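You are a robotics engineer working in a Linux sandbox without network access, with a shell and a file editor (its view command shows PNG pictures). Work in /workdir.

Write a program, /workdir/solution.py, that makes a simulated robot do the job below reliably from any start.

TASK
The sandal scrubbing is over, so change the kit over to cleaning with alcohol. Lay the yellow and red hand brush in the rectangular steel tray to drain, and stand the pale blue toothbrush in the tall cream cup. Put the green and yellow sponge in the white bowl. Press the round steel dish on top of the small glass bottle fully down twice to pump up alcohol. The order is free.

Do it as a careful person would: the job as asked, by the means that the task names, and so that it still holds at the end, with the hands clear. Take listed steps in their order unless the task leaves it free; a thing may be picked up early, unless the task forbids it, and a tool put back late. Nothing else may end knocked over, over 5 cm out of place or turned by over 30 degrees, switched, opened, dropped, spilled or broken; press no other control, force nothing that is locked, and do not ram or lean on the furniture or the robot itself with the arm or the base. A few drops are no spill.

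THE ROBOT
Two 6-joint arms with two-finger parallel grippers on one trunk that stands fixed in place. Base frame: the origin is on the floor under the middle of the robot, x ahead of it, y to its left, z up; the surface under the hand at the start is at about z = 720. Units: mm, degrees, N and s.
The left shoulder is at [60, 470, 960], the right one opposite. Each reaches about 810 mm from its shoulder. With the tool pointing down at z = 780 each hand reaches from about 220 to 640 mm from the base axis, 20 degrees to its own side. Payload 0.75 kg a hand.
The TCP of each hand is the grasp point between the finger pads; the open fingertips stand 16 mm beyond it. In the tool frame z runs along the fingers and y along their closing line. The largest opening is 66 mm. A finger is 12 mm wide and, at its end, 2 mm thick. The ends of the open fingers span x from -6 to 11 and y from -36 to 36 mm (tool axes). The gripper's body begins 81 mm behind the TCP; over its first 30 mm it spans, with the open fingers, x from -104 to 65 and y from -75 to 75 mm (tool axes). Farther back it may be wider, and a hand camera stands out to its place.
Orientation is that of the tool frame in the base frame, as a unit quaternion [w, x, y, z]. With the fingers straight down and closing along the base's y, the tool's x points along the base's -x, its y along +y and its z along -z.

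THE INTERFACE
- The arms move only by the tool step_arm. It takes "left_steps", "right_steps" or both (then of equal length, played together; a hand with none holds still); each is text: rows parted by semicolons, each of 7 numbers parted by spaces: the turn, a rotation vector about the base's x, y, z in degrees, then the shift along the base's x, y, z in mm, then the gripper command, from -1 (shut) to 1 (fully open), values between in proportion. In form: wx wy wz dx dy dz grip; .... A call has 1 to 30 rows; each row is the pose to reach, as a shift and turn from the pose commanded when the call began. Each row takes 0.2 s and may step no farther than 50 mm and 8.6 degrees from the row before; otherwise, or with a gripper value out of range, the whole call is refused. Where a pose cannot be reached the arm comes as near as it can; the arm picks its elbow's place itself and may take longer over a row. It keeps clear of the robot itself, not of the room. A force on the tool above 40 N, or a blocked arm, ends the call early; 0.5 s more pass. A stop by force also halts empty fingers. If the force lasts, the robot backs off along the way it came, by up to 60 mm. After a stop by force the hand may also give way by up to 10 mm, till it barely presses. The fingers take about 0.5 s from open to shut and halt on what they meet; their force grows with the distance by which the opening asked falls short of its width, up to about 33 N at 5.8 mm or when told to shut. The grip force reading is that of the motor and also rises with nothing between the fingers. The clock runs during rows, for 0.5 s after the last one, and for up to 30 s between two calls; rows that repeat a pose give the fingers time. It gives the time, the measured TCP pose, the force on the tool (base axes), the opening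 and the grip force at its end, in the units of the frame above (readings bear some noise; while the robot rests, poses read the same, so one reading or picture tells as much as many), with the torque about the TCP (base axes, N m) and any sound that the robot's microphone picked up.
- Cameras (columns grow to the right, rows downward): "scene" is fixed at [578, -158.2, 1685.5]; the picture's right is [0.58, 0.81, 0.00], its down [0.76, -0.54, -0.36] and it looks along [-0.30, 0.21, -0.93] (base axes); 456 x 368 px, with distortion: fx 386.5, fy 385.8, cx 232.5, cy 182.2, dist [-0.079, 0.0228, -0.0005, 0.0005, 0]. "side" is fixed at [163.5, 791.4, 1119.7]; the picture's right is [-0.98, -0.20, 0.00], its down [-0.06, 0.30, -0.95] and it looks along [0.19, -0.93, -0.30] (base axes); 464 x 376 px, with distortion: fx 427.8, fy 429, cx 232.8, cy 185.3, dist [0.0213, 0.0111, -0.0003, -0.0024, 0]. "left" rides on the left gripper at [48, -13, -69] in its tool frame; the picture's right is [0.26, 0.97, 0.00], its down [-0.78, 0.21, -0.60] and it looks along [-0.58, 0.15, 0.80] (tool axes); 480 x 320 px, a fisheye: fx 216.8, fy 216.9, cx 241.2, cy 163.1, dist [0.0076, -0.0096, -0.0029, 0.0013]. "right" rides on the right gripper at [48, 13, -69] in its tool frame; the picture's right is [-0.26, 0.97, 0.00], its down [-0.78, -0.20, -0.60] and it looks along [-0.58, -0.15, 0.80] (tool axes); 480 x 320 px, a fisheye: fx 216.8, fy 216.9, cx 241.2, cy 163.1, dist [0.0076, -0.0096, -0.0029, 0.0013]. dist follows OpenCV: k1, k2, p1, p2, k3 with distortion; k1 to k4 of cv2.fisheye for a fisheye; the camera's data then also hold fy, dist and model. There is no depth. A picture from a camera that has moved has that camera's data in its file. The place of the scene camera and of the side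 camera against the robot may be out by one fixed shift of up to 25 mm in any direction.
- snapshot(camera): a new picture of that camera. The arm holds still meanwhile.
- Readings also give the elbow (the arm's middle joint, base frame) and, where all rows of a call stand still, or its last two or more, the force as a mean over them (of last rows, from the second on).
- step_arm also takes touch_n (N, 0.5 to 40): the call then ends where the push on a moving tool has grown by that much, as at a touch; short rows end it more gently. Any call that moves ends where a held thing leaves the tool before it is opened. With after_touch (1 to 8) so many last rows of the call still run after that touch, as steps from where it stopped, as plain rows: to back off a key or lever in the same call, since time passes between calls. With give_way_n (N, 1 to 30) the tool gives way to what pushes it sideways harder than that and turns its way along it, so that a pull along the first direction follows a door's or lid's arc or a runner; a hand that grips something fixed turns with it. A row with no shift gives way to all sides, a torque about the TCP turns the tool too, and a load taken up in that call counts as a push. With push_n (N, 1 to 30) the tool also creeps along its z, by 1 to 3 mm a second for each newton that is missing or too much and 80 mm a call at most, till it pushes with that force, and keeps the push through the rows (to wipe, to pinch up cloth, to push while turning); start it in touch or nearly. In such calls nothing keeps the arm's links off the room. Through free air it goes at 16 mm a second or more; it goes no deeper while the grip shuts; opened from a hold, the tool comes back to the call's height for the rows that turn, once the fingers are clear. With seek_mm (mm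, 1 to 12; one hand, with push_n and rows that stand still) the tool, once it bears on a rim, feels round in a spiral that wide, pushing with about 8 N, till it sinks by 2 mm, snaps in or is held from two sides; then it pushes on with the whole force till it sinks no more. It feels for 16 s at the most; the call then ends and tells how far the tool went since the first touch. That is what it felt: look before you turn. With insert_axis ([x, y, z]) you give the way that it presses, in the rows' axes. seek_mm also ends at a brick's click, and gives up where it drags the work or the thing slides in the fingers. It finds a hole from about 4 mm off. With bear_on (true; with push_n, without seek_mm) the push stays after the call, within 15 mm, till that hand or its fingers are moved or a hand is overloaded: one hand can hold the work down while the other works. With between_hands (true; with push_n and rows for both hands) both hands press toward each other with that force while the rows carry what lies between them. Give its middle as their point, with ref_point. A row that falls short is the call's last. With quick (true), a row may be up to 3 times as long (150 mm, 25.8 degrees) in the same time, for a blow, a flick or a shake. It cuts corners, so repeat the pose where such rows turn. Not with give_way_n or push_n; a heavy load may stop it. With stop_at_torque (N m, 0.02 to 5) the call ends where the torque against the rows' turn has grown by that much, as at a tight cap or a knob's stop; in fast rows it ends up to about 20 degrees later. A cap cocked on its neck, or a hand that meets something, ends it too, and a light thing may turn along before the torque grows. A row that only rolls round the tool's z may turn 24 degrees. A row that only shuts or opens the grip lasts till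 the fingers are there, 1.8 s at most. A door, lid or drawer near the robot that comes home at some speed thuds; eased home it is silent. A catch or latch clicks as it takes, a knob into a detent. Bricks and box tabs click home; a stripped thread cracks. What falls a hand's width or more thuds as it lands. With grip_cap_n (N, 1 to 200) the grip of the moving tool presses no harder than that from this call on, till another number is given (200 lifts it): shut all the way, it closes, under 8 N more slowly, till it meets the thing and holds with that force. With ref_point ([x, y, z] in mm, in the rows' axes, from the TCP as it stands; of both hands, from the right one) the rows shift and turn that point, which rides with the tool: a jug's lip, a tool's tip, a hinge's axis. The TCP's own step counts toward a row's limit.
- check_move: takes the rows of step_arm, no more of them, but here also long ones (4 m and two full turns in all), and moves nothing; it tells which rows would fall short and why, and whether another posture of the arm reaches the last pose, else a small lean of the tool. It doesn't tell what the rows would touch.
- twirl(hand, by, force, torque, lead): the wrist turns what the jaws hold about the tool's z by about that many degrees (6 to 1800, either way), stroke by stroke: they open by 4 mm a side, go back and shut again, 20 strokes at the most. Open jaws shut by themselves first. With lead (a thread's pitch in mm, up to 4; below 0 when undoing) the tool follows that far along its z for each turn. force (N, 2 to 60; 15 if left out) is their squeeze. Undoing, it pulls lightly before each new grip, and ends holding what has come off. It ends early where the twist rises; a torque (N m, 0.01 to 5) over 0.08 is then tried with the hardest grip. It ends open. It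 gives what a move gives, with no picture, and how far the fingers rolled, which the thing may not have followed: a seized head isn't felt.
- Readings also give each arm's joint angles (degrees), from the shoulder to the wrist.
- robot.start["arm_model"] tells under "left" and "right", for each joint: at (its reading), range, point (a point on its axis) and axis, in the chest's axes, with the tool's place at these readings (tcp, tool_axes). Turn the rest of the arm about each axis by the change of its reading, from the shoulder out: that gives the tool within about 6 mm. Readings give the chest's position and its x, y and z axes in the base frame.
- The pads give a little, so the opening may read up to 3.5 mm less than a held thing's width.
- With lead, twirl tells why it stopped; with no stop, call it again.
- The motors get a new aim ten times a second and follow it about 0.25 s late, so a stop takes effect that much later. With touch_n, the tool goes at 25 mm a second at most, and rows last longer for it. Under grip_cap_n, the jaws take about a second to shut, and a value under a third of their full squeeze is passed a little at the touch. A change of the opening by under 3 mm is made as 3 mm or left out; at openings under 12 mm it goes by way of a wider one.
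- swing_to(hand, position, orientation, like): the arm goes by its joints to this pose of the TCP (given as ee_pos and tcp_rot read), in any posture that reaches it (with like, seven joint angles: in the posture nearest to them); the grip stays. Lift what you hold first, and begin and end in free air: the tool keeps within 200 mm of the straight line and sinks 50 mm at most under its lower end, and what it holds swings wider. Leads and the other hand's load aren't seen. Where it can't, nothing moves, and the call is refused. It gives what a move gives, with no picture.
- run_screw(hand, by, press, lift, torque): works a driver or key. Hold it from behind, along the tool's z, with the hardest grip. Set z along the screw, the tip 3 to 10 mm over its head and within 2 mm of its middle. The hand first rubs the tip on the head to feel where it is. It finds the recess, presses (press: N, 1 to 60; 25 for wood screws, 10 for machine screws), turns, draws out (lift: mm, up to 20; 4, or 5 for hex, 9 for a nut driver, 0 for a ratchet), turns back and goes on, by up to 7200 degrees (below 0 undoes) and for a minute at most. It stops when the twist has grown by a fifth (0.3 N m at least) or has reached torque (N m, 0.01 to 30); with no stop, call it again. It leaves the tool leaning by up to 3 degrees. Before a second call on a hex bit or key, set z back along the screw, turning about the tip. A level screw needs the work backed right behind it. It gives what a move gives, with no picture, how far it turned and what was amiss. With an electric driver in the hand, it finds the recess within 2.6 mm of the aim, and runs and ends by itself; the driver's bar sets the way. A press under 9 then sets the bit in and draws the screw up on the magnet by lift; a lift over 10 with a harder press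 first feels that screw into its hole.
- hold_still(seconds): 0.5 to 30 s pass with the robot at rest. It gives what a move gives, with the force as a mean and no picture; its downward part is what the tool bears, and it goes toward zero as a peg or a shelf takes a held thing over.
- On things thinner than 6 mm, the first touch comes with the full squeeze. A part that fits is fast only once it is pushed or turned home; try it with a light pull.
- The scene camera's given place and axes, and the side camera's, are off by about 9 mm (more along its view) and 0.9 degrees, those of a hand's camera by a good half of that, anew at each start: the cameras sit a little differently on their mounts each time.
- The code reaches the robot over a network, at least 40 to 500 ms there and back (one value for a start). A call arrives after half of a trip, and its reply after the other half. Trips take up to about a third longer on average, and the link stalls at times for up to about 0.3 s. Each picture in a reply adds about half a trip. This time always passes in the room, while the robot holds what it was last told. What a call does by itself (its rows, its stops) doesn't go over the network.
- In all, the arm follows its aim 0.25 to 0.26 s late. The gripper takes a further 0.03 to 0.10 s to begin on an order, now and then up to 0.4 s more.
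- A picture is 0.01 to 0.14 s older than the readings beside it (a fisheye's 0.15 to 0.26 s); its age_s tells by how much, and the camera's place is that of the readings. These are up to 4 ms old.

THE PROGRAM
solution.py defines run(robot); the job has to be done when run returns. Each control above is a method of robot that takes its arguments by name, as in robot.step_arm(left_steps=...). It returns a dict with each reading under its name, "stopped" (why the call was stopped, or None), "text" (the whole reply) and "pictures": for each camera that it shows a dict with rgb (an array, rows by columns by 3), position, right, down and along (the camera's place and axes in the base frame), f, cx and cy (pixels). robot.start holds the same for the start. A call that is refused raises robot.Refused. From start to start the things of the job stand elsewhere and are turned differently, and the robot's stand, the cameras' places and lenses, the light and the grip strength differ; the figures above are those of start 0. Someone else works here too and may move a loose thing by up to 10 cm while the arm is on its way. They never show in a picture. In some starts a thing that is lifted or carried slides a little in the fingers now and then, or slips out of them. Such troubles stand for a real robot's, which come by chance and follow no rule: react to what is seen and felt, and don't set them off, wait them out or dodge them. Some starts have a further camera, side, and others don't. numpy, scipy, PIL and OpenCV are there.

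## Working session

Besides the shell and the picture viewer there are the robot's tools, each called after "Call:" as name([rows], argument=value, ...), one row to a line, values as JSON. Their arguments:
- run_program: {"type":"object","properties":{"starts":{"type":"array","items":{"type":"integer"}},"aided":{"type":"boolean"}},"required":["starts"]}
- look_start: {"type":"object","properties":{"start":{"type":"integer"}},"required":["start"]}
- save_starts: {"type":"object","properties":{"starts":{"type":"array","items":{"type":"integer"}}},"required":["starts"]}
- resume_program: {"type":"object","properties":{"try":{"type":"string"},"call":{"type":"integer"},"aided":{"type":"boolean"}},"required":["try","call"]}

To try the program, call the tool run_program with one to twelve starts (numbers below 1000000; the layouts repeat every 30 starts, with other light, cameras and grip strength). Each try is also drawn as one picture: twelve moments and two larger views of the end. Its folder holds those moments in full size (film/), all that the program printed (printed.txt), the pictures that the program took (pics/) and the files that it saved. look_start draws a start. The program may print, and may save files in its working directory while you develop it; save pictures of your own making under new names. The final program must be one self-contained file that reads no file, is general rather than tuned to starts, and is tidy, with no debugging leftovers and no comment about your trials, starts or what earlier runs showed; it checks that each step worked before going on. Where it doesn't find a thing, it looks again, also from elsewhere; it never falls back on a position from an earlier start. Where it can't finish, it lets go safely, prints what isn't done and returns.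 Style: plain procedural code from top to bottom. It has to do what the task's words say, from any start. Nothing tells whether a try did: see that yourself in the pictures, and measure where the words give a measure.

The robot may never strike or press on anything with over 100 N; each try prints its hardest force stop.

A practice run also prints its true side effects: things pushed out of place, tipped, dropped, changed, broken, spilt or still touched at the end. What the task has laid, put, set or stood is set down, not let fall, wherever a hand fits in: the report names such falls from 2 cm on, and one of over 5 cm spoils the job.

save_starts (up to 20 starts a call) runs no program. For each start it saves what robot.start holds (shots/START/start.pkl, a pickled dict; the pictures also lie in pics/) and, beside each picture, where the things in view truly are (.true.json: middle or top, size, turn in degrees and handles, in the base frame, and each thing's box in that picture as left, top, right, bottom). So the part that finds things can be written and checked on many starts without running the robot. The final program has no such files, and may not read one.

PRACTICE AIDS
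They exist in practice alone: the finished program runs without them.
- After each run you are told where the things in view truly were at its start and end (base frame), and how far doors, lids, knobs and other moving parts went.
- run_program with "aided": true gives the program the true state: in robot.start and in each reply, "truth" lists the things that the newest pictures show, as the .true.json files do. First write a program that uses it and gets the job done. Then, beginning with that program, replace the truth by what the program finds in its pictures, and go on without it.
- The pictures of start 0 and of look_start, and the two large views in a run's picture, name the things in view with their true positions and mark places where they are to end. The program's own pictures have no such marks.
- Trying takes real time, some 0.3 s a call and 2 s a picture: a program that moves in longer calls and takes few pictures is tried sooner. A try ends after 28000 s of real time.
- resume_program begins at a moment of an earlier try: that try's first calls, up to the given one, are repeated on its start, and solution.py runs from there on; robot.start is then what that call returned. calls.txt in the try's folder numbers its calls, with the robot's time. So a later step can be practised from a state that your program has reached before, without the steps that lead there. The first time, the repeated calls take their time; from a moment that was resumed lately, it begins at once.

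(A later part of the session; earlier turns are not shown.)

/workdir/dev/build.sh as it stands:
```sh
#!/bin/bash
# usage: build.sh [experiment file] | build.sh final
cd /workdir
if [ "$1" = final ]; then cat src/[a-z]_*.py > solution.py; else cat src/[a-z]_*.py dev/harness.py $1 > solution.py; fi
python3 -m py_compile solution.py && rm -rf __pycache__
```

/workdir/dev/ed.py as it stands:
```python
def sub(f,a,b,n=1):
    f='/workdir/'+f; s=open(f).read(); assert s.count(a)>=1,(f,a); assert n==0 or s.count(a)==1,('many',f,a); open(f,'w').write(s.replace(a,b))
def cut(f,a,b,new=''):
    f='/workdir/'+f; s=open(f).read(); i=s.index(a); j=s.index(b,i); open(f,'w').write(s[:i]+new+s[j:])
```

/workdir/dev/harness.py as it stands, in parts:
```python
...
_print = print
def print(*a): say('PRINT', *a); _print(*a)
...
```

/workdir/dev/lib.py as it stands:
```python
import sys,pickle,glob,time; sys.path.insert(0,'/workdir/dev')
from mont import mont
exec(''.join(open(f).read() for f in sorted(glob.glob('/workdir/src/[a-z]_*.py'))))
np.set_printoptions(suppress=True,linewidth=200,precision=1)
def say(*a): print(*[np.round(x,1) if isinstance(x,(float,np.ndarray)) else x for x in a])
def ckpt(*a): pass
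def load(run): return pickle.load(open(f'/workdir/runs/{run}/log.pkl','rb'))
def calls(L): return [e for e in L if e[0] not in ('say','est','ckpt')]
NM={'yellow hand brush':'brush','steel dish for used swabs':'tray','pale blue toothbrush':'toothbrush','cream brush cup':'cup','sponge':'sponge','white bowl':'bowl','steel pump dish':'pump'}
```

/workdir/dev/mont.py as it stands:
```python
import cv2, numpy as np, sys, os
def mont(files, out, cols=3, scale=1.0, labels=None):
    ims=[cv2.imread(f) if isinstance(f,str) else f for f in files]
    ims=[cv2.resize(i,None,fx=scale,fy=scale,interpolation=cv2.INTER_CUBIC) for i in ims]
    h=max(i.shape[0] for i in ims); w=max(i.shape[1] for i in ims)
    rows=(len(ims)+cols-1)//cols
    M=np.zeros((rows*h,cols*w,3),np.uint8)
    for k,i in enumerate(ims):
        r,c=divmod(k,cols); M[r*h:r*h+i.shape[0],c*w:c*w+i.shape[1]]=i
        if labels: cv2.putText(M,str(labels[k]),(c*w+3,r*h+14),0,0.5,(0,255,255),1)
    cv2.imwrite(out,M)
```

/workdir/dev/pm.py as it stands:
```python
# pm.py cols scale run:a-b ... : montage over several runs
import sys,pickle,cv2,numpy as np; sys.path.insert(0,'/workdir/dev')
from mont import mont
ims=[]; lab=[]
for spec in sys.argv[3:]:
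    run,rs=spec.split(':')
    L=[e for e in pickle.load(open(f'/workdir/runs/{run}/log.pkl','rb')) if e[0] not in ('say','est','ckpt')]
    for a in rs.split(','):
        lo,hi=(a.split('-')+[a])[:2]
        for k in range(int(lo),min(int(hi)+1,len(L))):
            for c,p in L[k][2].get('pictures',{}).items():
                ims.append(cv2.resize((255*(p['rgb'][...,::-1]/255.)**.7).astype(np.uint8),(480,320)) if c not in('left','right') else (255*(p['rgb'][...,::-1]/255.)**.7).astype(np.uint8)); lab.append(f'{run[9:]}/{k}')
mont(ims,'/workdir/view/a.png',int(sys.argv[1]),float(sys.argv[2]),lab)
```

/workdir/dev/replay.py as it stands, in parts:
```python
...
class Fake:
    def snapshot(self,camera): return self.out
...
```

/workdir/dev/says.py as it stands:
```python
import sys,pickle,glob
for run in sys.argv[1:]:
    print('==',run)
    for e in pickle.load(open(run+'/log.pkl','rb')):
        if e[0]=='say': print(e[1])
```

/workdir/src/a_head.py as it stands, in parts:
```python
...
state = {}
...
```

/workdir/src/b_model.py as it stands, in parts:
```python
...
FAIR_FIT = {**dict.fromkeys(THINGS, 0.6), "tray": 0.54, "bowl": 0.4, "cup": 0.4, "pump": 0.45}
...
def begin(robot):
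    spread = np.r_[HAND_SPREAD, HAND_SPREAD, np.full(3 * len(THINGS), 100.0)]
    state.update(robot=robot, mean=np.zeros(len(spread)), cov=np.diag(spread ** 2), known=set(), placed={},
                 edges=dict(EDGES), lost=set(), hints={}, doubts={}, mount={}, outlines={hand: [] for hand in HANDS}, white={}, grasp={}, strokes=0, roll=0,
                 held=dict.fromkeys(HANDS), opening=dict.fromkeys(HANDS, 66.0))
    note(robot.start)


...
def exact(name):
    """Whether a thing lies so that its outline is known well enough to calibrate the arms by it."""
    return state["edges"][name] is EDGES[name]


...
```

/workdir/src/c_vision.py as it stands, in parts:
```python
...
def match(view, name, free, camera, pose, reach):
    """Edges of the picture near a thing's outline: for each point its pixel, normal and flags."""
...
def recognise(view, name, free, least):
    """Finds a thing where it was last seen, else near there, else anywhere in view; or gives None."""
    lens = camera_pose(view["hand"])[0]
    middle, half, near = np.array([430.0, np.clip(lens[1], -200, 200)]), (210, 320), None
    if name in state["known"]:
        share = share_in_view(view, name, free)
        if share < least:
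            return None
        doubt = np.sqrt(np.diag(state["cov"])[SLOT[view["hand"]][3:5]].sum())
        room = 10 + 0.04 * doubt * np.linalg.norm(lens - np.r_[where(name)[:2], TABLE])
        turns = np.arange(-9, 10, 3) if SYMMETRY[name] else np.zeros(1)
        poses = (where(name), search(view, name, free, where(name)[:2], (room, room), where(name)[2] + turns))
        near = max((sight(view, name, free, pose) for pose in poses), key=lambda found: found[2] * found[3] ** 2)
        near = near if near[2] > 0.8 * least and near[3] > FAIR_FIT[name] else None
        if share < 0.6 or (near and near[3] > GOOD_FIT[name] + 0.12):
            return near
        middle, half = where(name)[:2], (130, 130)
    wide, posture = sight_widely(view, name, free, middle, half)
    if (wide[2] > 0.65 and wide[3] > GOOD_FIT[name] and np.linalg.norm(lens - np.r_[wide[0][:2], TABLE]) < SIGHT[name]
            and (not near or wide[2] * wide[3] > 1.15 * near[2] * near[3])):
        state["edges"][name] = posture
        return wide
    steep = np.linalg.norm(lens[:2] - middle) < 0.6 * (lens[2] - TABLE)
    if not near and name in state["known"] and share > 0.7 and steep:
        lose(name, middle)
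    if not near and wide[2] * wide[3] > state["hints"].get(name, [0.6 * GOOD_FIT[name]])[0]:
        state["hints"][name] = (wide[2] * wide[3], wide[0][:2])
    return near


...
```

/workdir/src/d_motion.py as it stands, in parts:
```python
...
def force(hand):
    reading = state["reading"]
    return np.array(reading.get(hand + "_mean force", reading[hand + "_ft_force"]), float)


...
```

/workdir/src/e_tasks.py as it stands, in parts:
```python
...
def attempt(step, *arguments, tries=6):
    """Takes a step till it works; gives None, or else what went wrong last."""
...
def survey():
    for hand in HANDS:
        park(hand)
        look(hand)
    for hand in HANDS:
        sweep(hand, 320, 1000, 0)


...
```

Call:
run_program(starts=[71,72,73,74,75,76,77,78], aided=true)

```text
start 71: the program ran to its end; ended at 234 s after 105 calls; force stops 0; side effects: none; picture: runs/031_start71/film.png
truly, at the start (base frame, mm): yellow hand brush middle [322.0, 62.0, 732.0], turned 7.0 degrees; steel dish for used swabs middle [429.0, 233.0, 729.0], turned 174.0 degrees; pale blue toothbrush middle [318.0, 0.0, 727.0], turned -3.0 degrees; cream brush cup middle [506.0, 12.0, 768.0], turned -18.0 degrees; sponge middle [315.0, -61.0, 736.0]; white bowl middle [502.0, -228.0, 750.0], turned 8.0 degrees; steel pump dish middle [380.0, -340.0, 815.0], slid to -0.0 (shut 0.0, open 6.0); steel pump collar middle [380.0, -340.0, 768.0], turned -90.0 degrees; glass pump bottle middle [380.0, -340.0, 760.0], turned -90.0 degrees
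truly, at the end (base frame, mm): yellow hand brush middle [454.0, 228.0, 738.0], turned 173.0 degrees; steel dish for used swabs middle [429.0, 233.0, 729.0], turned 173.0 degrees; pale blue toothbrush middle [318.0, 0.0, 727.0], turned -3.0 degrees; cream brush cup middle [506.0, 12.0, 768.0], turned -18.0 degrees; sponge middle [315.0, -61.0, 736.0]; white bowl middle [502.0, -228.0, 750.0], turned 8.0 degrees; steel pump dish middle [380.0, -340.0, 815.0], slid to -0.0 (shut 0.0, open 6.0); steel pump collar middle [380.0, -340.0, 768.0], turned -90.0 degrees; glass pump bottle middle [380.0, -340.0, 760.0], turned -90.0 degrees; nail brush middle [520.0, -350.0, 737.0], turned -90.0 degrees; black right sandal middle [716.0, 10.0, 760.0], turned 136.0 degrees; clear measuring cup middle [701.0, 363.0, 565.0], turned -90.0 degrees
truly, parts that move: steel pump dish slides from 0 (shut) to 6 (open) mm: -0 at the start, -0 to -0 on the way, -0 at the end; right box flap turns from -25 (shut) to 165 (open) degrees: -0.3 at the start, -0.3 to -0.3 on the way, -0.3 at the end
the brush slipped out of the fingers
the brush slipped out of the fingers

start 72: the program ran to its end; ended at 364 s after 154 calls; force stops 0; side effects: none; picture: runs/031_start72/film.png
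truly, at the start (base frame, mm): yellow hand brush middle [390.0, 180.0, 732.0], turned 0.0 degrees; steel dish for used swabs middle [508.0, 304.0, 729.0], turned 175.0 degrees; pale blue toothbrush middle [443.0, 64.0, 727.0], turned -106.0 degrees; cream brush cup middle [540.0, 175.0, 768.0], turned 152.0 degrees; sponge middle [335.0, -24.0, 736.0]; white bowl middle [566.0, -126.0, 750.0], turned 171.0 degrees; steel pump dish middle [430.0, -240.0, 815.0], slid to -0.0 (shut 0.0, open 6.0); steel pump collar middle [430.0, -240.0, 768.0], turned -90.0 degrees; glass pump bottle middle [430.0, -240.0, 760.0], turned -90.0 degrees
truly, at the end (base frame, mm): yellow hand brush middle [531.0, 302.0, 738.0], turned 175.0 degrees; steel dish for used swabs middle [508.0, 304.0, 729.0], turned 175.0 degrees; pale blue toothbrush middle [443.0, 64.0, 727.0], turned -106.0 degrees; cream brush cup middle [540.0, 175.0, 768.0], turned 152.0 degrees; sponge middle [335.0, -24.0, 736.0]; white bowl middle [566.0, -126.0, 750.0], turned 171.0 degrees; steel pump dish middle [430.0, -240.0, 815.0], slid to -0.0 (shut 0.0, open 6.0); steel pump collar middle [430.0, -240.0, 768.0], turned -90.0 degrees; glass pump bottle middle [430.0, -240.0, 760.0], turned -90.0 degrees; black right sandal middle [766.0, 110.0, 760.0], turned 136.0 degrees; nail brush middle [570.0, -250.0, 737.0], turned -90.0 degrees; white pail lid middle [525.0, 435.0, 487.0], turned -90.0 degrees
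truly, parts that move: steel pump dish slides from 0 (shut) to 6 (open) mm: -0 at the start, -0 to -0 on the way, -0 at the end; right box flap turns from -25 (shut) to 165 (open) degrees: -0.3 at the start, -0.3 to -0.3 on the way, -0.3 at the end
the brush slipped out of the fingers
the brush slipped out of the fingers
the brush was not lying on its bristles

start 73: the program ran to its end; ended at 274 s after 130 calls; force stops 0; side effects: none; picture: runs/031_start73/film.png
truly, at the start (base frame, mm): yellow hand brush middle [340.0, 130.0, 732.0], turned 0.0 degrees; steel dish for used swabs middle [335.0, 286.0, 729.0], turned -54.0 degrees; pale blue toothbrush middle [425.0, 4.0, 727.0], turned -19.0 degrees; cream brush cup middle [482.0, 256.0, 768.0], turned -99.0 degrees; sponge middle [331.0, -142.0, 736.0]; white bowl middle [501.0, -144.0, 750.0], turned -178.0 degrees; steel pump dish middle [380.0, -290.0, 815.0], slid to -0.0 (shut 0.0, open 6.0); steel pump collar middle [380.0, -290.0, 768.0], turned -90.0 degrees; glass pump bottle middle [380.0, -290.0, 760.0], turned -90.0 degrees; nail brush middle [520.0, -300.0, 737.0], turned -90.0 degrees
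truly, at the end (base frame, mm): yellow hand brush middle [349.0, 267.0, 738.0], turned 126.0 degrees; steel dish for used swabs middle [335.0, 286.0, 729.0], turned -54.0 degrees; pale blue toothbrush middle [389.0, 52.0, 727.0], turned -18.0 degrees; cream brush cup middle [482.0, 256.0, 768.0], turned -99.0 degrees; sponge middle [331.0, -142.0, 736.0]; white bowl middle [501.0, -144.0, 750.0], turned -178.0 degrees; steel pump dish middle [380.0, -290.0, 815.0], slid to -0.0 (shut 0.0, open 6.0); steel pump collar middle [380.0, -290.0, 768.0], turned -90.0 degrees; glass pump bottle middle [380.0, -290.0, 760.0], turned -90.0 degrees; nail brush middle [520.0, -300.0, 737.0], turned -90.0 degrees
truly, parts that move: steel pump dish slides from 0 (shut) to 6 (open) mm: -0 at the start, -0 to -0 on the way, -0 at the end; right box flap turns from -25 (shut) to 165 (open) degrees: -0.3 at the start, -0.3 to -0.3 on the way, -0.3 at the end
the brush slipped out of the fingers
the brush was not lying on its bristles

start 74: the program ran to its end; ended at 266 s after 137 calls; force stops 0; side effects: none; picture: runs/031_start74/film.png
truly, at the start (base frame, mm): yellow hand brush middle [340.0, 130.0, 732.0], turned 0.0 degrees; steel dish for used swabs middle [357.0, 244.0, 729.0], turned 145.0 degrees; pale blue toothbrush middle [329.0, 29.0, 727.0], turned -46.0 degrees; cream brush cup middle [516.0, 156.0, 768.0], turned -123.0 degrees; sponge middle [329.0, -178.0, 736.0]; white bowl middle [504.0, -45.0, 750.0], turned -92.0 degrees; steel pump dish middle [380.0, -290.0, 815.0], slid to -0.0 (shut 0.0, open 6.0); steel pump collar middle [380.0, -290.0, 768.0], turned -90.0 degrees; glass pump bottle middle [380.0, -290.0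, 760.0], turned -90.0 degrees; nail brush middle [520.0, -300.0, 737.0], turned -90.0 degrees
truly, at the end (base frame, mm): yellow hand brush middle [344.0, 258.0, 737.0], turned -53.0 degrees; steel dish for used swabs middle [357.0, 244.0, 729.0], turned 145.0 degrees; pale blue toothbrush middle [329.0, 29.0, 727.0], turned -46.0 degrees; cream brush cup middle [516.0, 156.0, 768.0], turned -123.0 degrees; sponge middle [329.0, -178.0, 736.0]; white bowl middle [504.0, -45.0, 750.0], turned -92.0 degrees; steel pump dish middle [380.0, -290.0, 815.0], slid to -0.0 (shut 0.0, open 6.0); steel pump collar middle [380.0, -290.0, 768.0], turned -90.0 degrees; glass pump bottle middle [380.0, -290.0, 760.0], turned -90.0 degrees; nail brush middle [520.0, -300.0, 737.0], turned -90.0 degrees; black right sandal middle [716.0, 59.0, 760.0], turned 136.0 degrees
truly, parts that move: steel pump dish slides from 0 (shut) to 6 (open) mm: -0 at the start, -0 to -0 on the way, -0 at the end; right box flap turns from -25 (shut) to 165 (open) degrees: -0.3 at the start, -0.3 to -0.3 on the way, -0.3 at the end
the brush slipped out of the fingers
the brush is not where it was
the brush was not lying on its bristles

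start 75: the program ran to its end; ended at 618 s after 262 calls; force stops 0; side effects: none; picture: runs/031_start75/film.png
truly, at the start (base frame, mm): yellow hand brush middle [402.0, 28.0, 732.0], turned -175.0 degrees; steel dish for used swabs middle [291.0, 210.0, 729.0], turned -59.0 degrees; pale blue toothbrush middle [371.0, -35.0, 727.0], turned 0.0 degrees; cream brush cup middle [469.0, 202.0, 768.0], turned 155.0 degrees; sponge middle [330.0, -216.0, 736.0]; white bowl middle [494.0, -191.0, 750.0], turned -149.0 degrees; steel pump dish middle [380.0, -340.0, 815.0], slid to -0.0 (shut 0.0, open 6.0); steel pump collar middle [380.0, -340.0, 768.0], turned -90.0 degrees; glass pump bottle middle [380.0, -340.0, 760.0], turned -90.0 degrees
truly, at the end (base frame, mm): yellow hand brush middle [302.0, 189.0, 738.0], turned 120.0 degrees; steel dish for used swabs middle [291.0, 210.0, 729.0], turned -59.0 degrees; pale blue toothbrush middle [449.0, -75.0, 726.0], turned -20.0 degrees; cream brush cup middle [469.0, 202.0, 768.0], turned 155.0 degrees; sponge middle [330.0, -216.0, 736.0]; white bowl middle [494.0, -191.0, 750.0], turned -149.0 degrees; steel pump dish middle [380.0, -340.0, 815.0], slid to -0.0 (shut 0.0, open 6.0); steel pump collar middle [380.0, -340.0, 768.0], turned -90.0 degrees; glass pump bottle middle [380.0, -340.0, 760.0], turned -90.0 degrees; nail brush middle [520.0, -350.0, 737.0], turned -90.0 degrees
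truly, parts that move: steel pump dish slides from 0 (shut) to 6 (open) mm: -0 at the start, -0 to -0 on the way, -0 at the end
the brush slipped out of the fingers
the brush slipped out of the fingers
the brush slipped out of the fingers
the brush slipped out of the fingers
the brush is not where it was
the brush slipped out of the fingers
the brush was not lying on its bristles

start 76: the program ran to its end; ended at 340 s after 157 calls; force stops 0; side effects: none; picture: runs/031_start76/film.png
truly, at the start (base frame, mm): yellow hand brush middle [340.0, 80.0, 732.0], turned 0.0 degrees; steel dish for used swabs middle [299.0, 305.0, 729.0], turned 85.0 degrees; pale blue toothbrush middle [417.0, 10.0, 727.0], turned 3.0 degrees; cream brush cup middle [461.0, 233.0, 768.0], turned -129.0 degrees; sponge middle [322.0, -92.0, 736.0]; white bowl middle [495.0, -95.0, 750.0], turned 111.0 degrees; steel pump dish middle [380.0, -340.0, 815.0], slid to -0.0 (shut 0.0, open 6.0); steel pump collar middle [380.0, -340.0, 768.0], turned -90.0 degrees; glass pump bottle middle [380.0, -340.0, 760.0], turned -90.0 degrees; nail brush middle [520.0, -350.0, 737.0], turned -90.0 degrees
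truly, at the end (base frame, mm): yellow hand brush middle [305.0, 279.0, 738.0], turned 103.0 degrees; steel dish for used swabs middle [299.0, 305.0, 729.0], turned 85.0 degrees; pale blue toothbrush middle [417.0, 10.0, 727.0], turned 3.0 degrees; cream brush cup middle [461.0, 233.0, 768.0], turned -129.0 degrees; sponge middle [322.0, -111.0, 736.0]; white bowl middle [495.0, -95.0, 750.0], turned 111.0 degrees; steel pump dish middle [380.0, -340.0, 815.0], slid to -0.0 (shut 0.0, open 6.0); steel pump collar middle [380.0, -340.0, 768.0], turned -90.0 degrees; glass pump bottle middle [380.0, -340.0, 760.0], turned -90.0 degrees; nail brush middle [520.0, -350.0, 737.0], turned -90.0 degrees
truly, parts that move: steel pump dish slides from 0 (shut) to 6 (open) mm: -0 at the start, -0 to -0 on the way, -0 at the end; right box flap turns from -25 (shut) to 165 (open) degrees: -0.3 at the start, -0.3 to -0.3 on the way, -0.3 at the end
the brush slipped out of the fingers
the brush is not where it was
the brush was not lying on its bristles

start 77: the program ran to its end; ended at 341 s after 182 calls; force stops 0; side effects: none; picture: runs/031_start77/film.png
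truly, at the start (base frame, mm): yellow hand brush middle [333.0, 223.0, 732.0], turned -27.0 degrees; steel dish for used swabs middle [367.0, 358.0, 729.0], turned -8.0 degrees; pale blue toothbrush middle [338.0, 27.0, 727.0], turned 7.0 degrees; cream brush cup middle [499.0, 124.0, 768.0], turned -113.0 degrees; sponge middle [289.0, -69.0, 736.0]; white bowl middle [463.0, -129.0, 750.0], turned 38.0 degrees; steel pump dish middle [380.0, -290.0, 815.0], slid to -0.0 (shut 0.0, open 6.0); steel pump collar middle [380.0, -290.0, 768.0], turned -90.0 degrees; glass pump bottle middle [380.0, -290.0, 760.0], turned -90.0 degrees; nail brush middle [520.0, -300.0, 737.0], turned -90.0 degrees
truly, at the end (base frame, mm): yellow hand brush middle [342.0, 361.0, 738.0], turned -8.0 degrees; steel dish for used swabs middle [367.0, 358.0, 729.0], turned -8.0 degrees; pale blue toothbrush middle [338.0, 27.0, 727.0], turned 7.0 degrees; cream brush cup middle [499.0, 124.0, 768.0], turned -113.0 degrees; sponge middle [289.0, -69.0, 736.0]; white bowl middle [463.0, -129.0, 750.0], turned 38.0 degrees; steel pump dish middle [380.0, -290.0, 815.0], slid to -0.0 (shut 0.0, open 6.0); steel pump collar middle [380.0, -290.0, 768.0], turned -90.0 degrees; glass pump bottle middle [380.0, -290.0, 760.0], turned -90.0 degrees; nail brush middle [520.0, -300.0, 737.0], turned -90.0 degrees; white pail lid middle [475.0, 385.0, 487.0], turned -90.0 degrees
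truly, parts that move: steel pump dish slides from 0 (shut) to 6 (open) mm: -0 at the start, -0 to -0 on the way, -0 at the end; right box flap turns from -25 (shut) to 165 (open) degrees: -0.3 at the start, -0.3 to -0.3 on the way, -0.3 at the end
the brush slipped out of the fingers
the brush slipped out of the fingers
the brush is not where it was
the brush was not lying on its bristles
the brush is not where it was

start 78: the program ran to its end; ended at 259 s after 131 calls; force stops 0; side effects: none; picture: runs/031_start78/film.png
truly, at the start (base frame, mm): yellow hand brush middle [405.0, 224.0, 732.0], turned -91.0 degrees; steel dish for used swabs middle [298.0, 316.0, 729.0], turned 55.0 degrees; pale blue toothbrush middle [265.0, 75.0, 727.0], turned 106.0 degrees; cream brush cup middle [437.0, 39.0, 768.0], turned -93.0 degrees; sponge middle [284.0, -93.0, 736.0]; white bowl middle [432.0, -112.0, 750.0], turned -164.0 degrees; steel pump dish middle [380.0, -290.0, 815.0], slid to -0.0 (shut 0.0, open 6.0); steel pump collar middle [380.0, -290.0, 768.0], turned -90.0 degrees; glass pump bottle middle [380.0, -290.0, 760.0], turned -90.0 degrees
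truly, at the end (base frame, mm): yellow hand brush middle [284.0, 297.0, 738.0], turned 55.0 degrees; steel dish for used swabs middle [298.0, 316.0, 729.0], turned 55.0 degrees; pale blue toothbrush middle [265.0, 75.0, 727.0], turned 106.0 degrees; cream brush cup middle [437.0, 39.0, 768.0], turned -93.0 degrees; sponge middle [284.0, -93.0, 736.0]; white bowl middle [432.0, -112.0, 750.0], turned -164.0 degrees; steel pump dish middle [380.0, -290.0, 815.0], slid to -0.0 (shut 0.0, open 6.0); steel pump collar middle [380.0, -290.0, 768.0], turned -90.0 degrees; glass pump bottle middle [380.0, -290.0, 760.0], turned -90.0 degrees; nail brush middle [520.0, -300.0, 737.0], turned -90.0 degrees
truly, parts that move: steel pump dish slides from 0 (shut) to 6 (open) mm: -0 at the start, -0 to -0 on the way, -0 at the end; right box flap turns from -25 (shut) to 165 (open) degrees: -0.3 at the start, -0.3 to -0.3 on the way, -0.3 at the end
the brush slipped out of the fingers
the brush was not lying on its bristles
```

```bash
cd /workdir && python3 dev/says.py runs/031_start7[34567] | grep -E '==|PRINT|meeting|taken|ROLL|plan|STOP|NOT|aside|JUMP|LOST' | cut -c1-130; python3 dev/tr.py 2>&1 | tail -3; cat dev/tr.py
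```

```text
== runs/031_start73
[8] JUMP sponge [-21.    0.2   4.3]
[17] plan brush left 0.1 [12.   0.   1.5] [0. 0. 0.]
[38] PRINT DROPPED brush [(178, [303.0, -2.0, 731.0])]
[39] PRINT the brush slipped out of the fingers
[50] plan brush left 1.4 [12.   0.   2.5] [  0. -10.   0.]
[57] JUMP toothbrush [-35.3  47.4   1.8]
[63] ROLL 180
[63] meeting -4.0 [380.   -7.  986.8] [-0.  -1.  -0.2] [  0. -30.   0.]
[73] taken 24.0 29.6
[78] aside 3.0 [348.5 -30.  739.9] 39.2
[87] PRINT the brush was not lying on its bristles
[93] plan brush left 7.3 [12.   0.   3.6] [-31.3  -0.  177.3]
== runs/031_start74
[10] JUMP toothbrush [12.6  7.   2. ]
[10] JUMP sponge [-9.7 -7.2  1.4]
[17] plan brush left 0.2 [12.   0.   1.5] [0. 0. 0.]
[37] PRINT DROPPED brush [(80, [335.0, 124.0, 734.0])]
[38] PRINT the brush slipped out of the fingers
[42] plan brush left 0.1 [12.   0.   1.5] [0. 0. 0.]
[48] LOST {'brush'}
[48] PRINT the brush is not where it was
[54] plan brush left 0.1 [12.   0.   1.5] [0. 0. 0.]
[59] LOST {'brush'}
[61] LOST {'brush'}
[66] ROLL 90
[66] meeting -8.8 [ 401.     1.7 1001. ] [-0.1 -0.6 -0.8] [  0. -30.   0.]
[75] taken 25.7 22.0
[80] aside 0.8 [368.9 -84.8 739.9] 33.1
[89] PRINT the brush was not lying on its bristles
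[98] plan brush left 10.4 [12.   0.   2.5] [ 15.7   0.  179.3]
== runs/031_start75
[6] JUMP tray [ 11.1 -27.4   1. ]
[8] JUMP sponge [-9.6  7.8 -0.2]
[8] JUMP toothbrush [-10.8   9.8  -0.8]
[17] plan brush left 1.6 [12.   0.   2.5] [ 0. 10.  0.]
[38] PRINT DROPPED brush [(0, [410.0, 6.0, 732.0])]
[39] PRINT the brush slipped out of the fingers
[45] plan brush left 4.0 [25.   0.   2.5] [ 0. 10.  0.]
[65] PRINT DROPPED brush [(0, [404.0, -26.0, 732.0])]
[66] PRINT the brush slipped out of the fingers
[73] plan brush left 3.8 [25.   0.   2.5] [ 0. 10.  0.]
[79] LOST {'toothbrush'}
[89] PRINT DROPPED brush [(0, [372.0, -15.0, 732.0])]
[90] PRINT the brush slipped out of the fingers
[93] plan brush left 5.3 [12.   0.   2.5] [ 0. 10.  0.]
[113] PRINT DROPPED brush [(168, [469.0, -70.0, 741.0])]
[114] PRINT the brush slipped out of the fingers
[120] LOST {'toothbrush'}
[120] plan brush right 151.9 [12.   0.   2.5] [-15.7  -0.  179.3]
[132] LOST {'brush'}
[132] PRINT the brush is not where it was
[141] plan brush right 186.6 [0.  0.  2.5] [-15.7  -0.  179.3]
[157] ROLL 180
[157] meeting -0.5 [ 380.     8.4 1006.7] [-0.   1.  -0.2] [  0. -30.   0.]
[166] taken 0.0 27.1
[171] aside 0.1 [293.4 -24.2 738.6] 71.9
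[174] STOPPED stopped in row 8 (right hand): the held thing left the tool; the commanded pose is now the measured one
[174] PRINT the brush slipped out of the fingers
[180] plan brush left 1.5 [12.   0.   2.5] [-15.7  -0.  179.3]
[195] ROLL 180
[195] meeting -4.0 [380.   -8.4 994.7] [-0.  -1.  -0.2] [  0. -30.   0.]
[204] taken 25.4 29.7
[209] aside 0.0 [355.1  35.2 739.9] 81.2
[219] PRINT the brush was not lying on its bristles
[227] JUMP toothbrush [10.3 -7.1  0.1]
[227] plan brush left 1.0 [12.   0.   2.5] [-15.7  -0.  179.3]
== runs/031_start76
[6] JUMP tray [-13.3  -0.2  -0.1]
[6] JUMP brush [-14.3   0.3   1.4]
[17] LOST {'toothbrush'}
[17] plan brush left 2.6 [12.   0.   2.5] [ 0. 10.  0.]
[38] PRINT DROPPED brush [(80, [360.0, -59.0, 734.0])]
[39] PRINT the brush slipped out of the fingers
[45] JUMP sponge [  0.9 -20.1   4.8]
[51] LOST {'brush'}
[53] plan brush left 81.0 [48.   0.   6.3] [ -5.9 -20.    1. ]
[61] PRINT the brush is not where it was
[68] plan brush left 77.7 [48.   0.   6.3] [ -5.9 -20.    1. ]
[87] ROLL -90
[87] meeting 212.8 [346.3 -18.4 968.7] [ 0.6 -0.5 -0.6] [-46.6  -0.  173.9]
[98] taken 23.0 21.0
[104] aside 3.5 [362.   93.5 735.9] 57.6
[113] PRINT the brush was not lying on its bristles
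[121] plan brush left 4.9 [12.   0.   3.6] [-31.3  -0.  177.3]
== runs/031_start77
[8] JUMP sponge [10.6 -9.2 -1. ]
[8] JUMP bowl [  9.6 -10.7  -0.1]
[17] plan brush left 0.1 [12.   0.   1.5] [0. 0. 0.]
[36] PRINT DROPPED brush [(0, [326.0, 230.0, 732.0])]
[37] PRINT the brush slipped out of the fingers
[43] plan brush left 0.1 [12.   0.   1.5] [0. 0. 0.]
[62] PRINT DROPPED brush [(80, [312.0, 220.0, 734.0])]
[64] PRINT the brush slipped out of the fingers
[75] LOST {'brush'}
[77] plan brush left 0.1 [12.   0.   1.5] [0. 0. 0.]
[85] LOST {'brush'}
[85] PRINT the brush is not where it was
[91] plan brush left 0.1 [12.   0.   1.5] [0. 0. 0.]
[96] LOST {'brush'}
[99] LOST {'brush'}
[104] ROLL 90
[104] meeting -8.8 [ 401.     1.7 1001. ] [-0.1 -0.6 -0.8] [  0. -30.   0.]
[115] taken 24.0 22.1
[120] aside 1.1 [326.  100.5 739.9] 44.3
[128] PRINT the brush was not lying on its bristles
[136] plan brush left 0.1 [12.   0.   1.5] [0. 0. 0.]
[142] LOST {'brush'}
[142] PRINT the brush is not where it was
[146] plan brush left 0.1 [12.   0.   1.5] [0. 0. 0.]
    L=calls(load(sys.argv[1])); names=sys.argv[2].split(',')
                 ~~~~~~~~^^^
IndexError: list index out of range
# tr.py run name from to: truth of a thing over the calls, beside the tool's readings
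import sys; sys.path.insert(0,'/workdir/dev')
from lib import *
L=calls(load(sys.argv[1])); names=sys.argv[2].split(',')
for k in range(int(sys.argv[3]),min(int(sys.argv[4])+1,len(L))):
    n,a,o=L[k]
    if n=='step_arm':
        h='left' if 'left_steps' in a else 'right'; last=o
        if len(sys.argv)>5: print(k,h,'rows',a[h+'_steps'].count(';')+1,'t',o['time'],o[h+'_ee_pos'],o[h+'_width'],o[h+'_grasp_force'],o['stopped'] or '')
    else:
        for t in o.get('truth',[]):
            if NM.get(t['name']) in names: print(k,NM[t['name']],{q:t[q] for q in t if q in('centre','yaw','tilt','foot_top_z','top_z','now')})
```

```bash
cd /workdir && python3 dev/says.py runs/031_start74 runs/031_start77 | grep -E -B3 -A1 'LOST' | cut -c1-100 | head -50;  python3 dev/pm.py 4 0.8 031_start74:42-62 031_start77:83-85,96,99,140-142
```

```text
[42] cover brush [0.0, 0.0, 0.016, -0.016]
[42] plan brush left 0.1 [12.   0.   1.5] [0. 0. 0.]
[46] brush 110 brcutotr off [  0.4  -1.9 111.9] 52.1
[48] LOST {'brush'}
[48] PRINT the brush is not where it was
[52] cover brush [0.0, 0.0, 0.016, -0.021]
[54] plan brush left 0.1 [12.   0.   1.5] [0. 0. 0.]
[57] brush 110 brcutotr off [ -1.5  -0.9 110.9] 52.1
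[59] LOST {'brush'}
[59] brush 60 ? off [-1.9  1.7 60.6] 52.1
[61] LOST {'brush'}
[61] brush 36 ? off [ 0.6 -0.2 37.1] 52.1
--
[62] rest 0.1 [24.8 -0.  11. ] [-11.    0.  179.7]
[64] PRINT the brush slipped out of the fingers
[67] cover brush [0.0, 0.0, 0.059, -0.016]
[75] LOST {'brush'}
[77] plan brush left 0.1 [12.   0.   1.5] [0. 0. 0.]
[81] brush 110 brcutotr off [  0.6  -2.4 112.3] 51.6
[83] brush 60 brcutr off [-0.9 -0.9 61.4] 51.6
[85] LOST {'brush'}
[85] PRINT the brush is not where it was
[89] cover brush [0.0, 0.0, 0.06, -0.015]
[91] plan brush left 0.1 [12.   0.   1.5] [0. 0. 0.]
[94] brush 110 brcutotr off [ -3.   -0.3 110.7] 51.6
[96] LOST {'brush'}
[96] brush 60 ? off [ 0.4 -0.4 61.6] 51.6
[99] LOST {'brush'}
[99] brush 36 ? off [ 0.1 -0.1 37. ] 51.6
--
[134] cover brush [0.0, 0.0, 0.059, -0.018]
[136] plan brush left 0.1 [12.   0.   1.5] [0. 0. 0.]
[140] brush 110 brtr off [ -0.5   0.6 111.1] 52.1
[142] LOST {'brush'}
[142] PRINT the brush is not where it was
```

View /workdir/view/a.png

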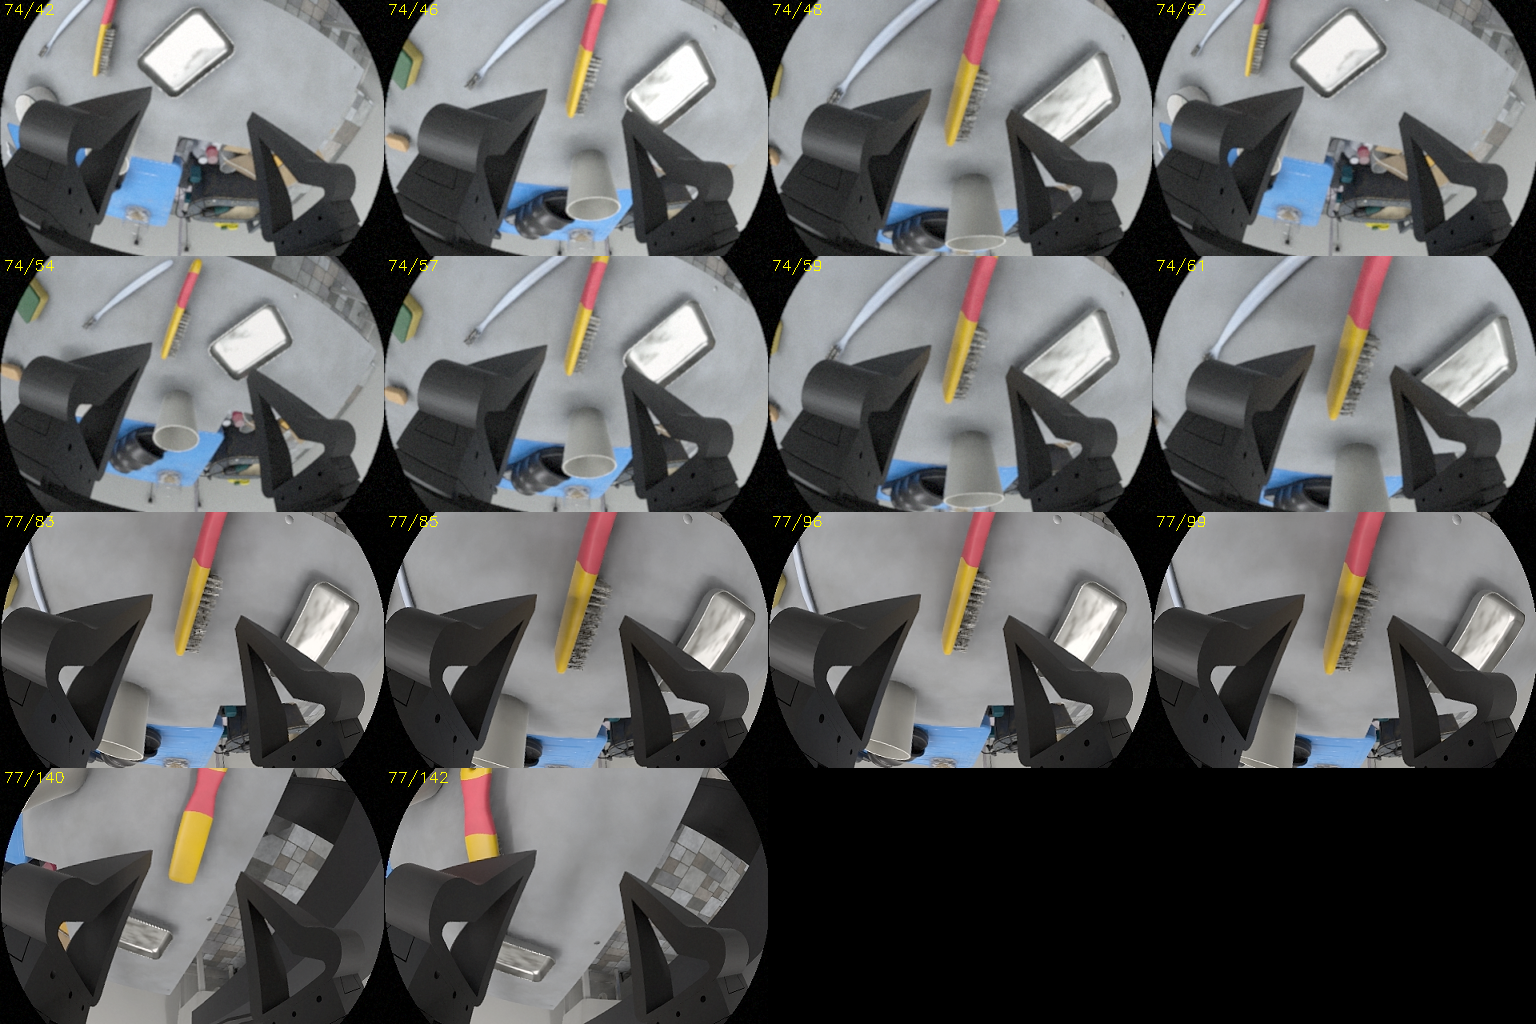

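```bash
cd /workdir && python3 - <<'E'
import sys; sys.path.insert(0,'dev')
from ed import *
sub('src/c_vision.py','near[3] > FAIR_FIT[name] else None','near[3] > FAIR_FIT[name] * (1 if exact(name) else 0.7) else None')
E
python3 - <<'E'
import pickle,glob
for r in sorted(glob.glob('/workdir/runs/02[1-7]*'))+sorted(glob.glob('/workdir/runs/01[0-9]*')):
    try: L=pickle.load(open(r+'/log.pkl','rb'))
    except Exception: continue
    for i,e in enumerate(L):
        if e[0]=='say' and 'slipped' in e[1]:
            n=[w for w in ('toothbrush','brush','sponge') if w in e[1]]
            if not n: print(r[-11:],e[1][:80]); continue
            full={'brush': 'yellow hand brush', 'toothbrush': 'pale blue toothbrush', 'sponge': 'sponge'}[n[0]]
            T=next((t for f in L[i:] if f[0]=='snapshot' for t in f[2].get('truth',[]) if t['name']==full),None)
            print(r[-11:],e[1][:50],T and (T['centre'],T.get('tilt'),T.get('top_z')))
E
cat runs/027_start*/printed.txt | head -20
```

```text
/011_start2 [16] Traceback (most recent call last):
  File "so None
sponge t752.0w28/28 t752.0w26/26 t785.0w27/27 t752.0w27/27 t752.0w29/29 t752.0w27/27 t752.0w27/27 t785.0w27/27
brush t0w0! t0w30/30 t80w23/23 t80w23/23 t178w30/30 t178w30/30 t178w30/30 t178w30/30
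toothbrush t0w10/10 t0w10/10 t95w6/6 t95w6/6 t0w10/10 t0w10/10 t94w6/6 t94w6/6
sponge t752.0w27/27 t752.0w28/28 t752.0w28/28 t752.0w27/27 t752.0w27/27 t752.0w28/28 t752.0w27/27 t752.0w28/28
brush t0w30 d out of the fingers t0w0! t0w30/30 t178w30/30 t178w30/30 t80w22/22 t178w30/30 t178w30/30
toothbrush t0w10/10 t0w10/10 t0w10/10 t95w6/6 t95w6/6 t94w6/6 t176w10/10 t0w10 d out of the fingers
sponge t752.0w28/28 t752.0w28/27 t785.0w28! t785.0w27 d out of the fingers t752.0w28/28 t752.0w28/28 t752.0w28/28 t752.0w27/27
brush t0w30/30 t0w0! t0w30/30 t0w30/30 t10w29/29 t178w29/29 t178w30/30 t80w22/22
toothbrush t0w10/10 t94w6/6 t94w6/6 t0w10/10 t0w10/10 t176w10/10 t95w6/6 t0w10/10
```

```bash
cd /workdir && python3 - <<'E'
import pickle,glob,re
for r in sorted(glob.glob('/workdir/runs/02[089]*')):
    L=pickle.load(open(r+'/log.pkl','rb')); out=[];cur=[]
    for e in L:
        if e[0]=='say':
            m=re.match(r'\[\d+\] (\d+) tip \[(.*?)\] F \[(.*?)\]',e[1])
            if m: cur.append((int(m[1]),float(m[2].split()[2]),float(m[3].split()[2])))
            if 'sunk' in e[1]: out.append(' '.join(f'{cur[0][1]-z:.1f}' for n,z,f in cur[1:])+f' F{cur[-1][2]:.0f}'); cur=[]
    print(r[-7:],' | '.join(out))
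E
```

```text
start18 2.8 4.5 4.8 5.7 5.7 5.7 F37 | 2.0 3.8 4.8 5.7 5.7 5.7 F34
start19 2.5 4.1 5.1 6.2 6.8 6.9 2.5 F39 | 1.8 3.8 4.5 5.4 6.4 6.7 3.2 F39
start31 0.8 2.3 2.9 4.1 5.0 5.6 6.2 6.4 2.3 F12 | 1.7 2.5 3.7 4.2 4.7 5.6 6.4 6.9 3.2 F39
start32 2.7 3.6 4.8 5.6 6.1 6.2 F31 | 1.6 3.8 4.9 6.0 6.2 6.5 F33
start33 1.9 3.5 4.8 6.1 6.4 6.6 F35 | 2.6 4.6 5.5 6.8 6.9 7.1 F35
start34 1.7 3.5 4.8 5.8 6.5 6.4 6.4 F38 | 1.7 3.4 4.5 5.4 6.2 6.3 1.9 F39
start35 1.6 3.4 4.1 4.8 6.0 6.5 6.3 F37 | 1.8 3.3 4.4 5.2 6.2 6.4 3.2 F38
start36 2.0 4.2 5.9 6.1 6.2 F26 | 2.2 4.9 6.2 6.5 6.5 F27
start37 1.9 4.6 5.4 5.5 5.6 F29 | 2.6 4.4 5.9 6.3 6.5 6.6 F35
start40 2.6 4.3 4.9 6.0 6.3 6.4 F31 | 2.3 4.8 5.3 5.6 5.6 F31
start38 1.2 2.8 3.8 4.3 5.5 5.9 6.5 6.1 F38 | 1.8 2.9 4.3 5.4 6.1 6.4 6.8 3.5 F39
start39 2.6 3.3 4.3 5.5 5.8 5.9 F31 | 1.3 3.8 4.3 5.3 6.1 6.2 4.2 F38
start45 2.6 4.6 5.7 6.0 6.1 F31 | 2.1 4.7 5.9 6.2 6.2 F26
start46 1.2 2.4 3.7 4.2 4.9 5.8 6.2 2.8 F40 | 1.6 3.0 3.5 4.1 4.9 5.6 5.8 2.7 F39
start47 1.8 3.3 4.7 5.2 5.3 2.8 F38 | 2.0 3.4 4.6 5.6 5.7 5.8 F36
start49 2.5 4.4 5.9 6.4 6.4 F30 | 2.1 4.0 5.8 6.3 6.5 6.6 F33
start60 2.2 3.8 4.3 5.5 6.2 6.3 2.8 F41 | 1.5 2.9 4.4 4.8 5.5 6.2 6.5 3.4 F39
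start61 0.9 2.4 3.3 4.0 5.2 5.8 6.0 6.2 F38 | 1.0 2.6 3.8 5.1 5.8 6.1 6.3 F35
start62 0.6 2.8 3.8 4.8 5.7 6.2 6.5 3.3 F38 | 1.3 2.7 4.1 4.7 5.9 6.3 6.6 6.7 F34
start63 1.4 3.6 4.6 5.3 6.5 6.6 6.5 F39 | 2.6 4.4 5.2 6.6 6.8 6.9 F38
start64 2.0 5.0 5.4 5.5 F32 | 2.1 4.7 5.6 5.7 5.6 F32
start65 1.2 2.8 3.5 4.4 5.3 6.3 6.5 6.6 F40 | 1.5 3.4 4.2 5.1 6.0 6.5 3.1 F39
start66 1.8 4.0 4.9 5.8 6.0 3.0 F36 | 2.4 4.2 5.2 5.9 6.1 3.3 F38
start67 1.2 3.9 5.4 6.1 6.2 6.3 F33 | 2.2 3.5 4.6 4.9 5.1 F29
start68 1.7 3.9 4.8 5.8 5.9 6.0 F31 | 1.9 3.8 5.4 6.1 6.3 6.3 F35
start69 2.3 3.3 4.3 5.8 5.9 5.9 F36 | 2.4 4.1 5.4 6.1 6.4 6.5 F35
start70 2.2 3.2 3.8 4.5 5.5 6.0 6.2 3.4 F40 | 1.5 3.2 3.9 5.0 6.4 6.6 3.6 F37
start71 2.3 4.0 5.3 5.9 5.9 6.0 F37 | 2.0 3.9 4.9 6.0 6.1 6.2 F33
```

```bash
cd /workdir && cat > dev/exp15.py <<'E'
_command = command
PRESSING = [False]
_press = press
def press(hand, *a):
    PRESSING[0] = []; out = _press(hand, *a); _print(*PRESSING[0], '|', round(out, 1)); PRESSING[0] = False; return out
def command(hand, aims, last=None):
    out = _command(hand, aims, last)
    if PRESSING[0] is not False and len(aims) == 4:
        T = [t for t in state['robot'].snapshot(camera=hand).get('truth', []) if 'pump dish' in t['name']]
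        PRESSING[0].append(f"{T[0].get('now') if T else '?'}/{force(hand)[2]:.0f}" + ('' if out else 'S'))
    return out
def experiment(robot):
    begin(robot); survey()
    for k in range(2): state['strokes'] = 0; attempt(pump, 'pump')
E
dev/build.sh dev/exp15.py
```

```text
(no output)
```

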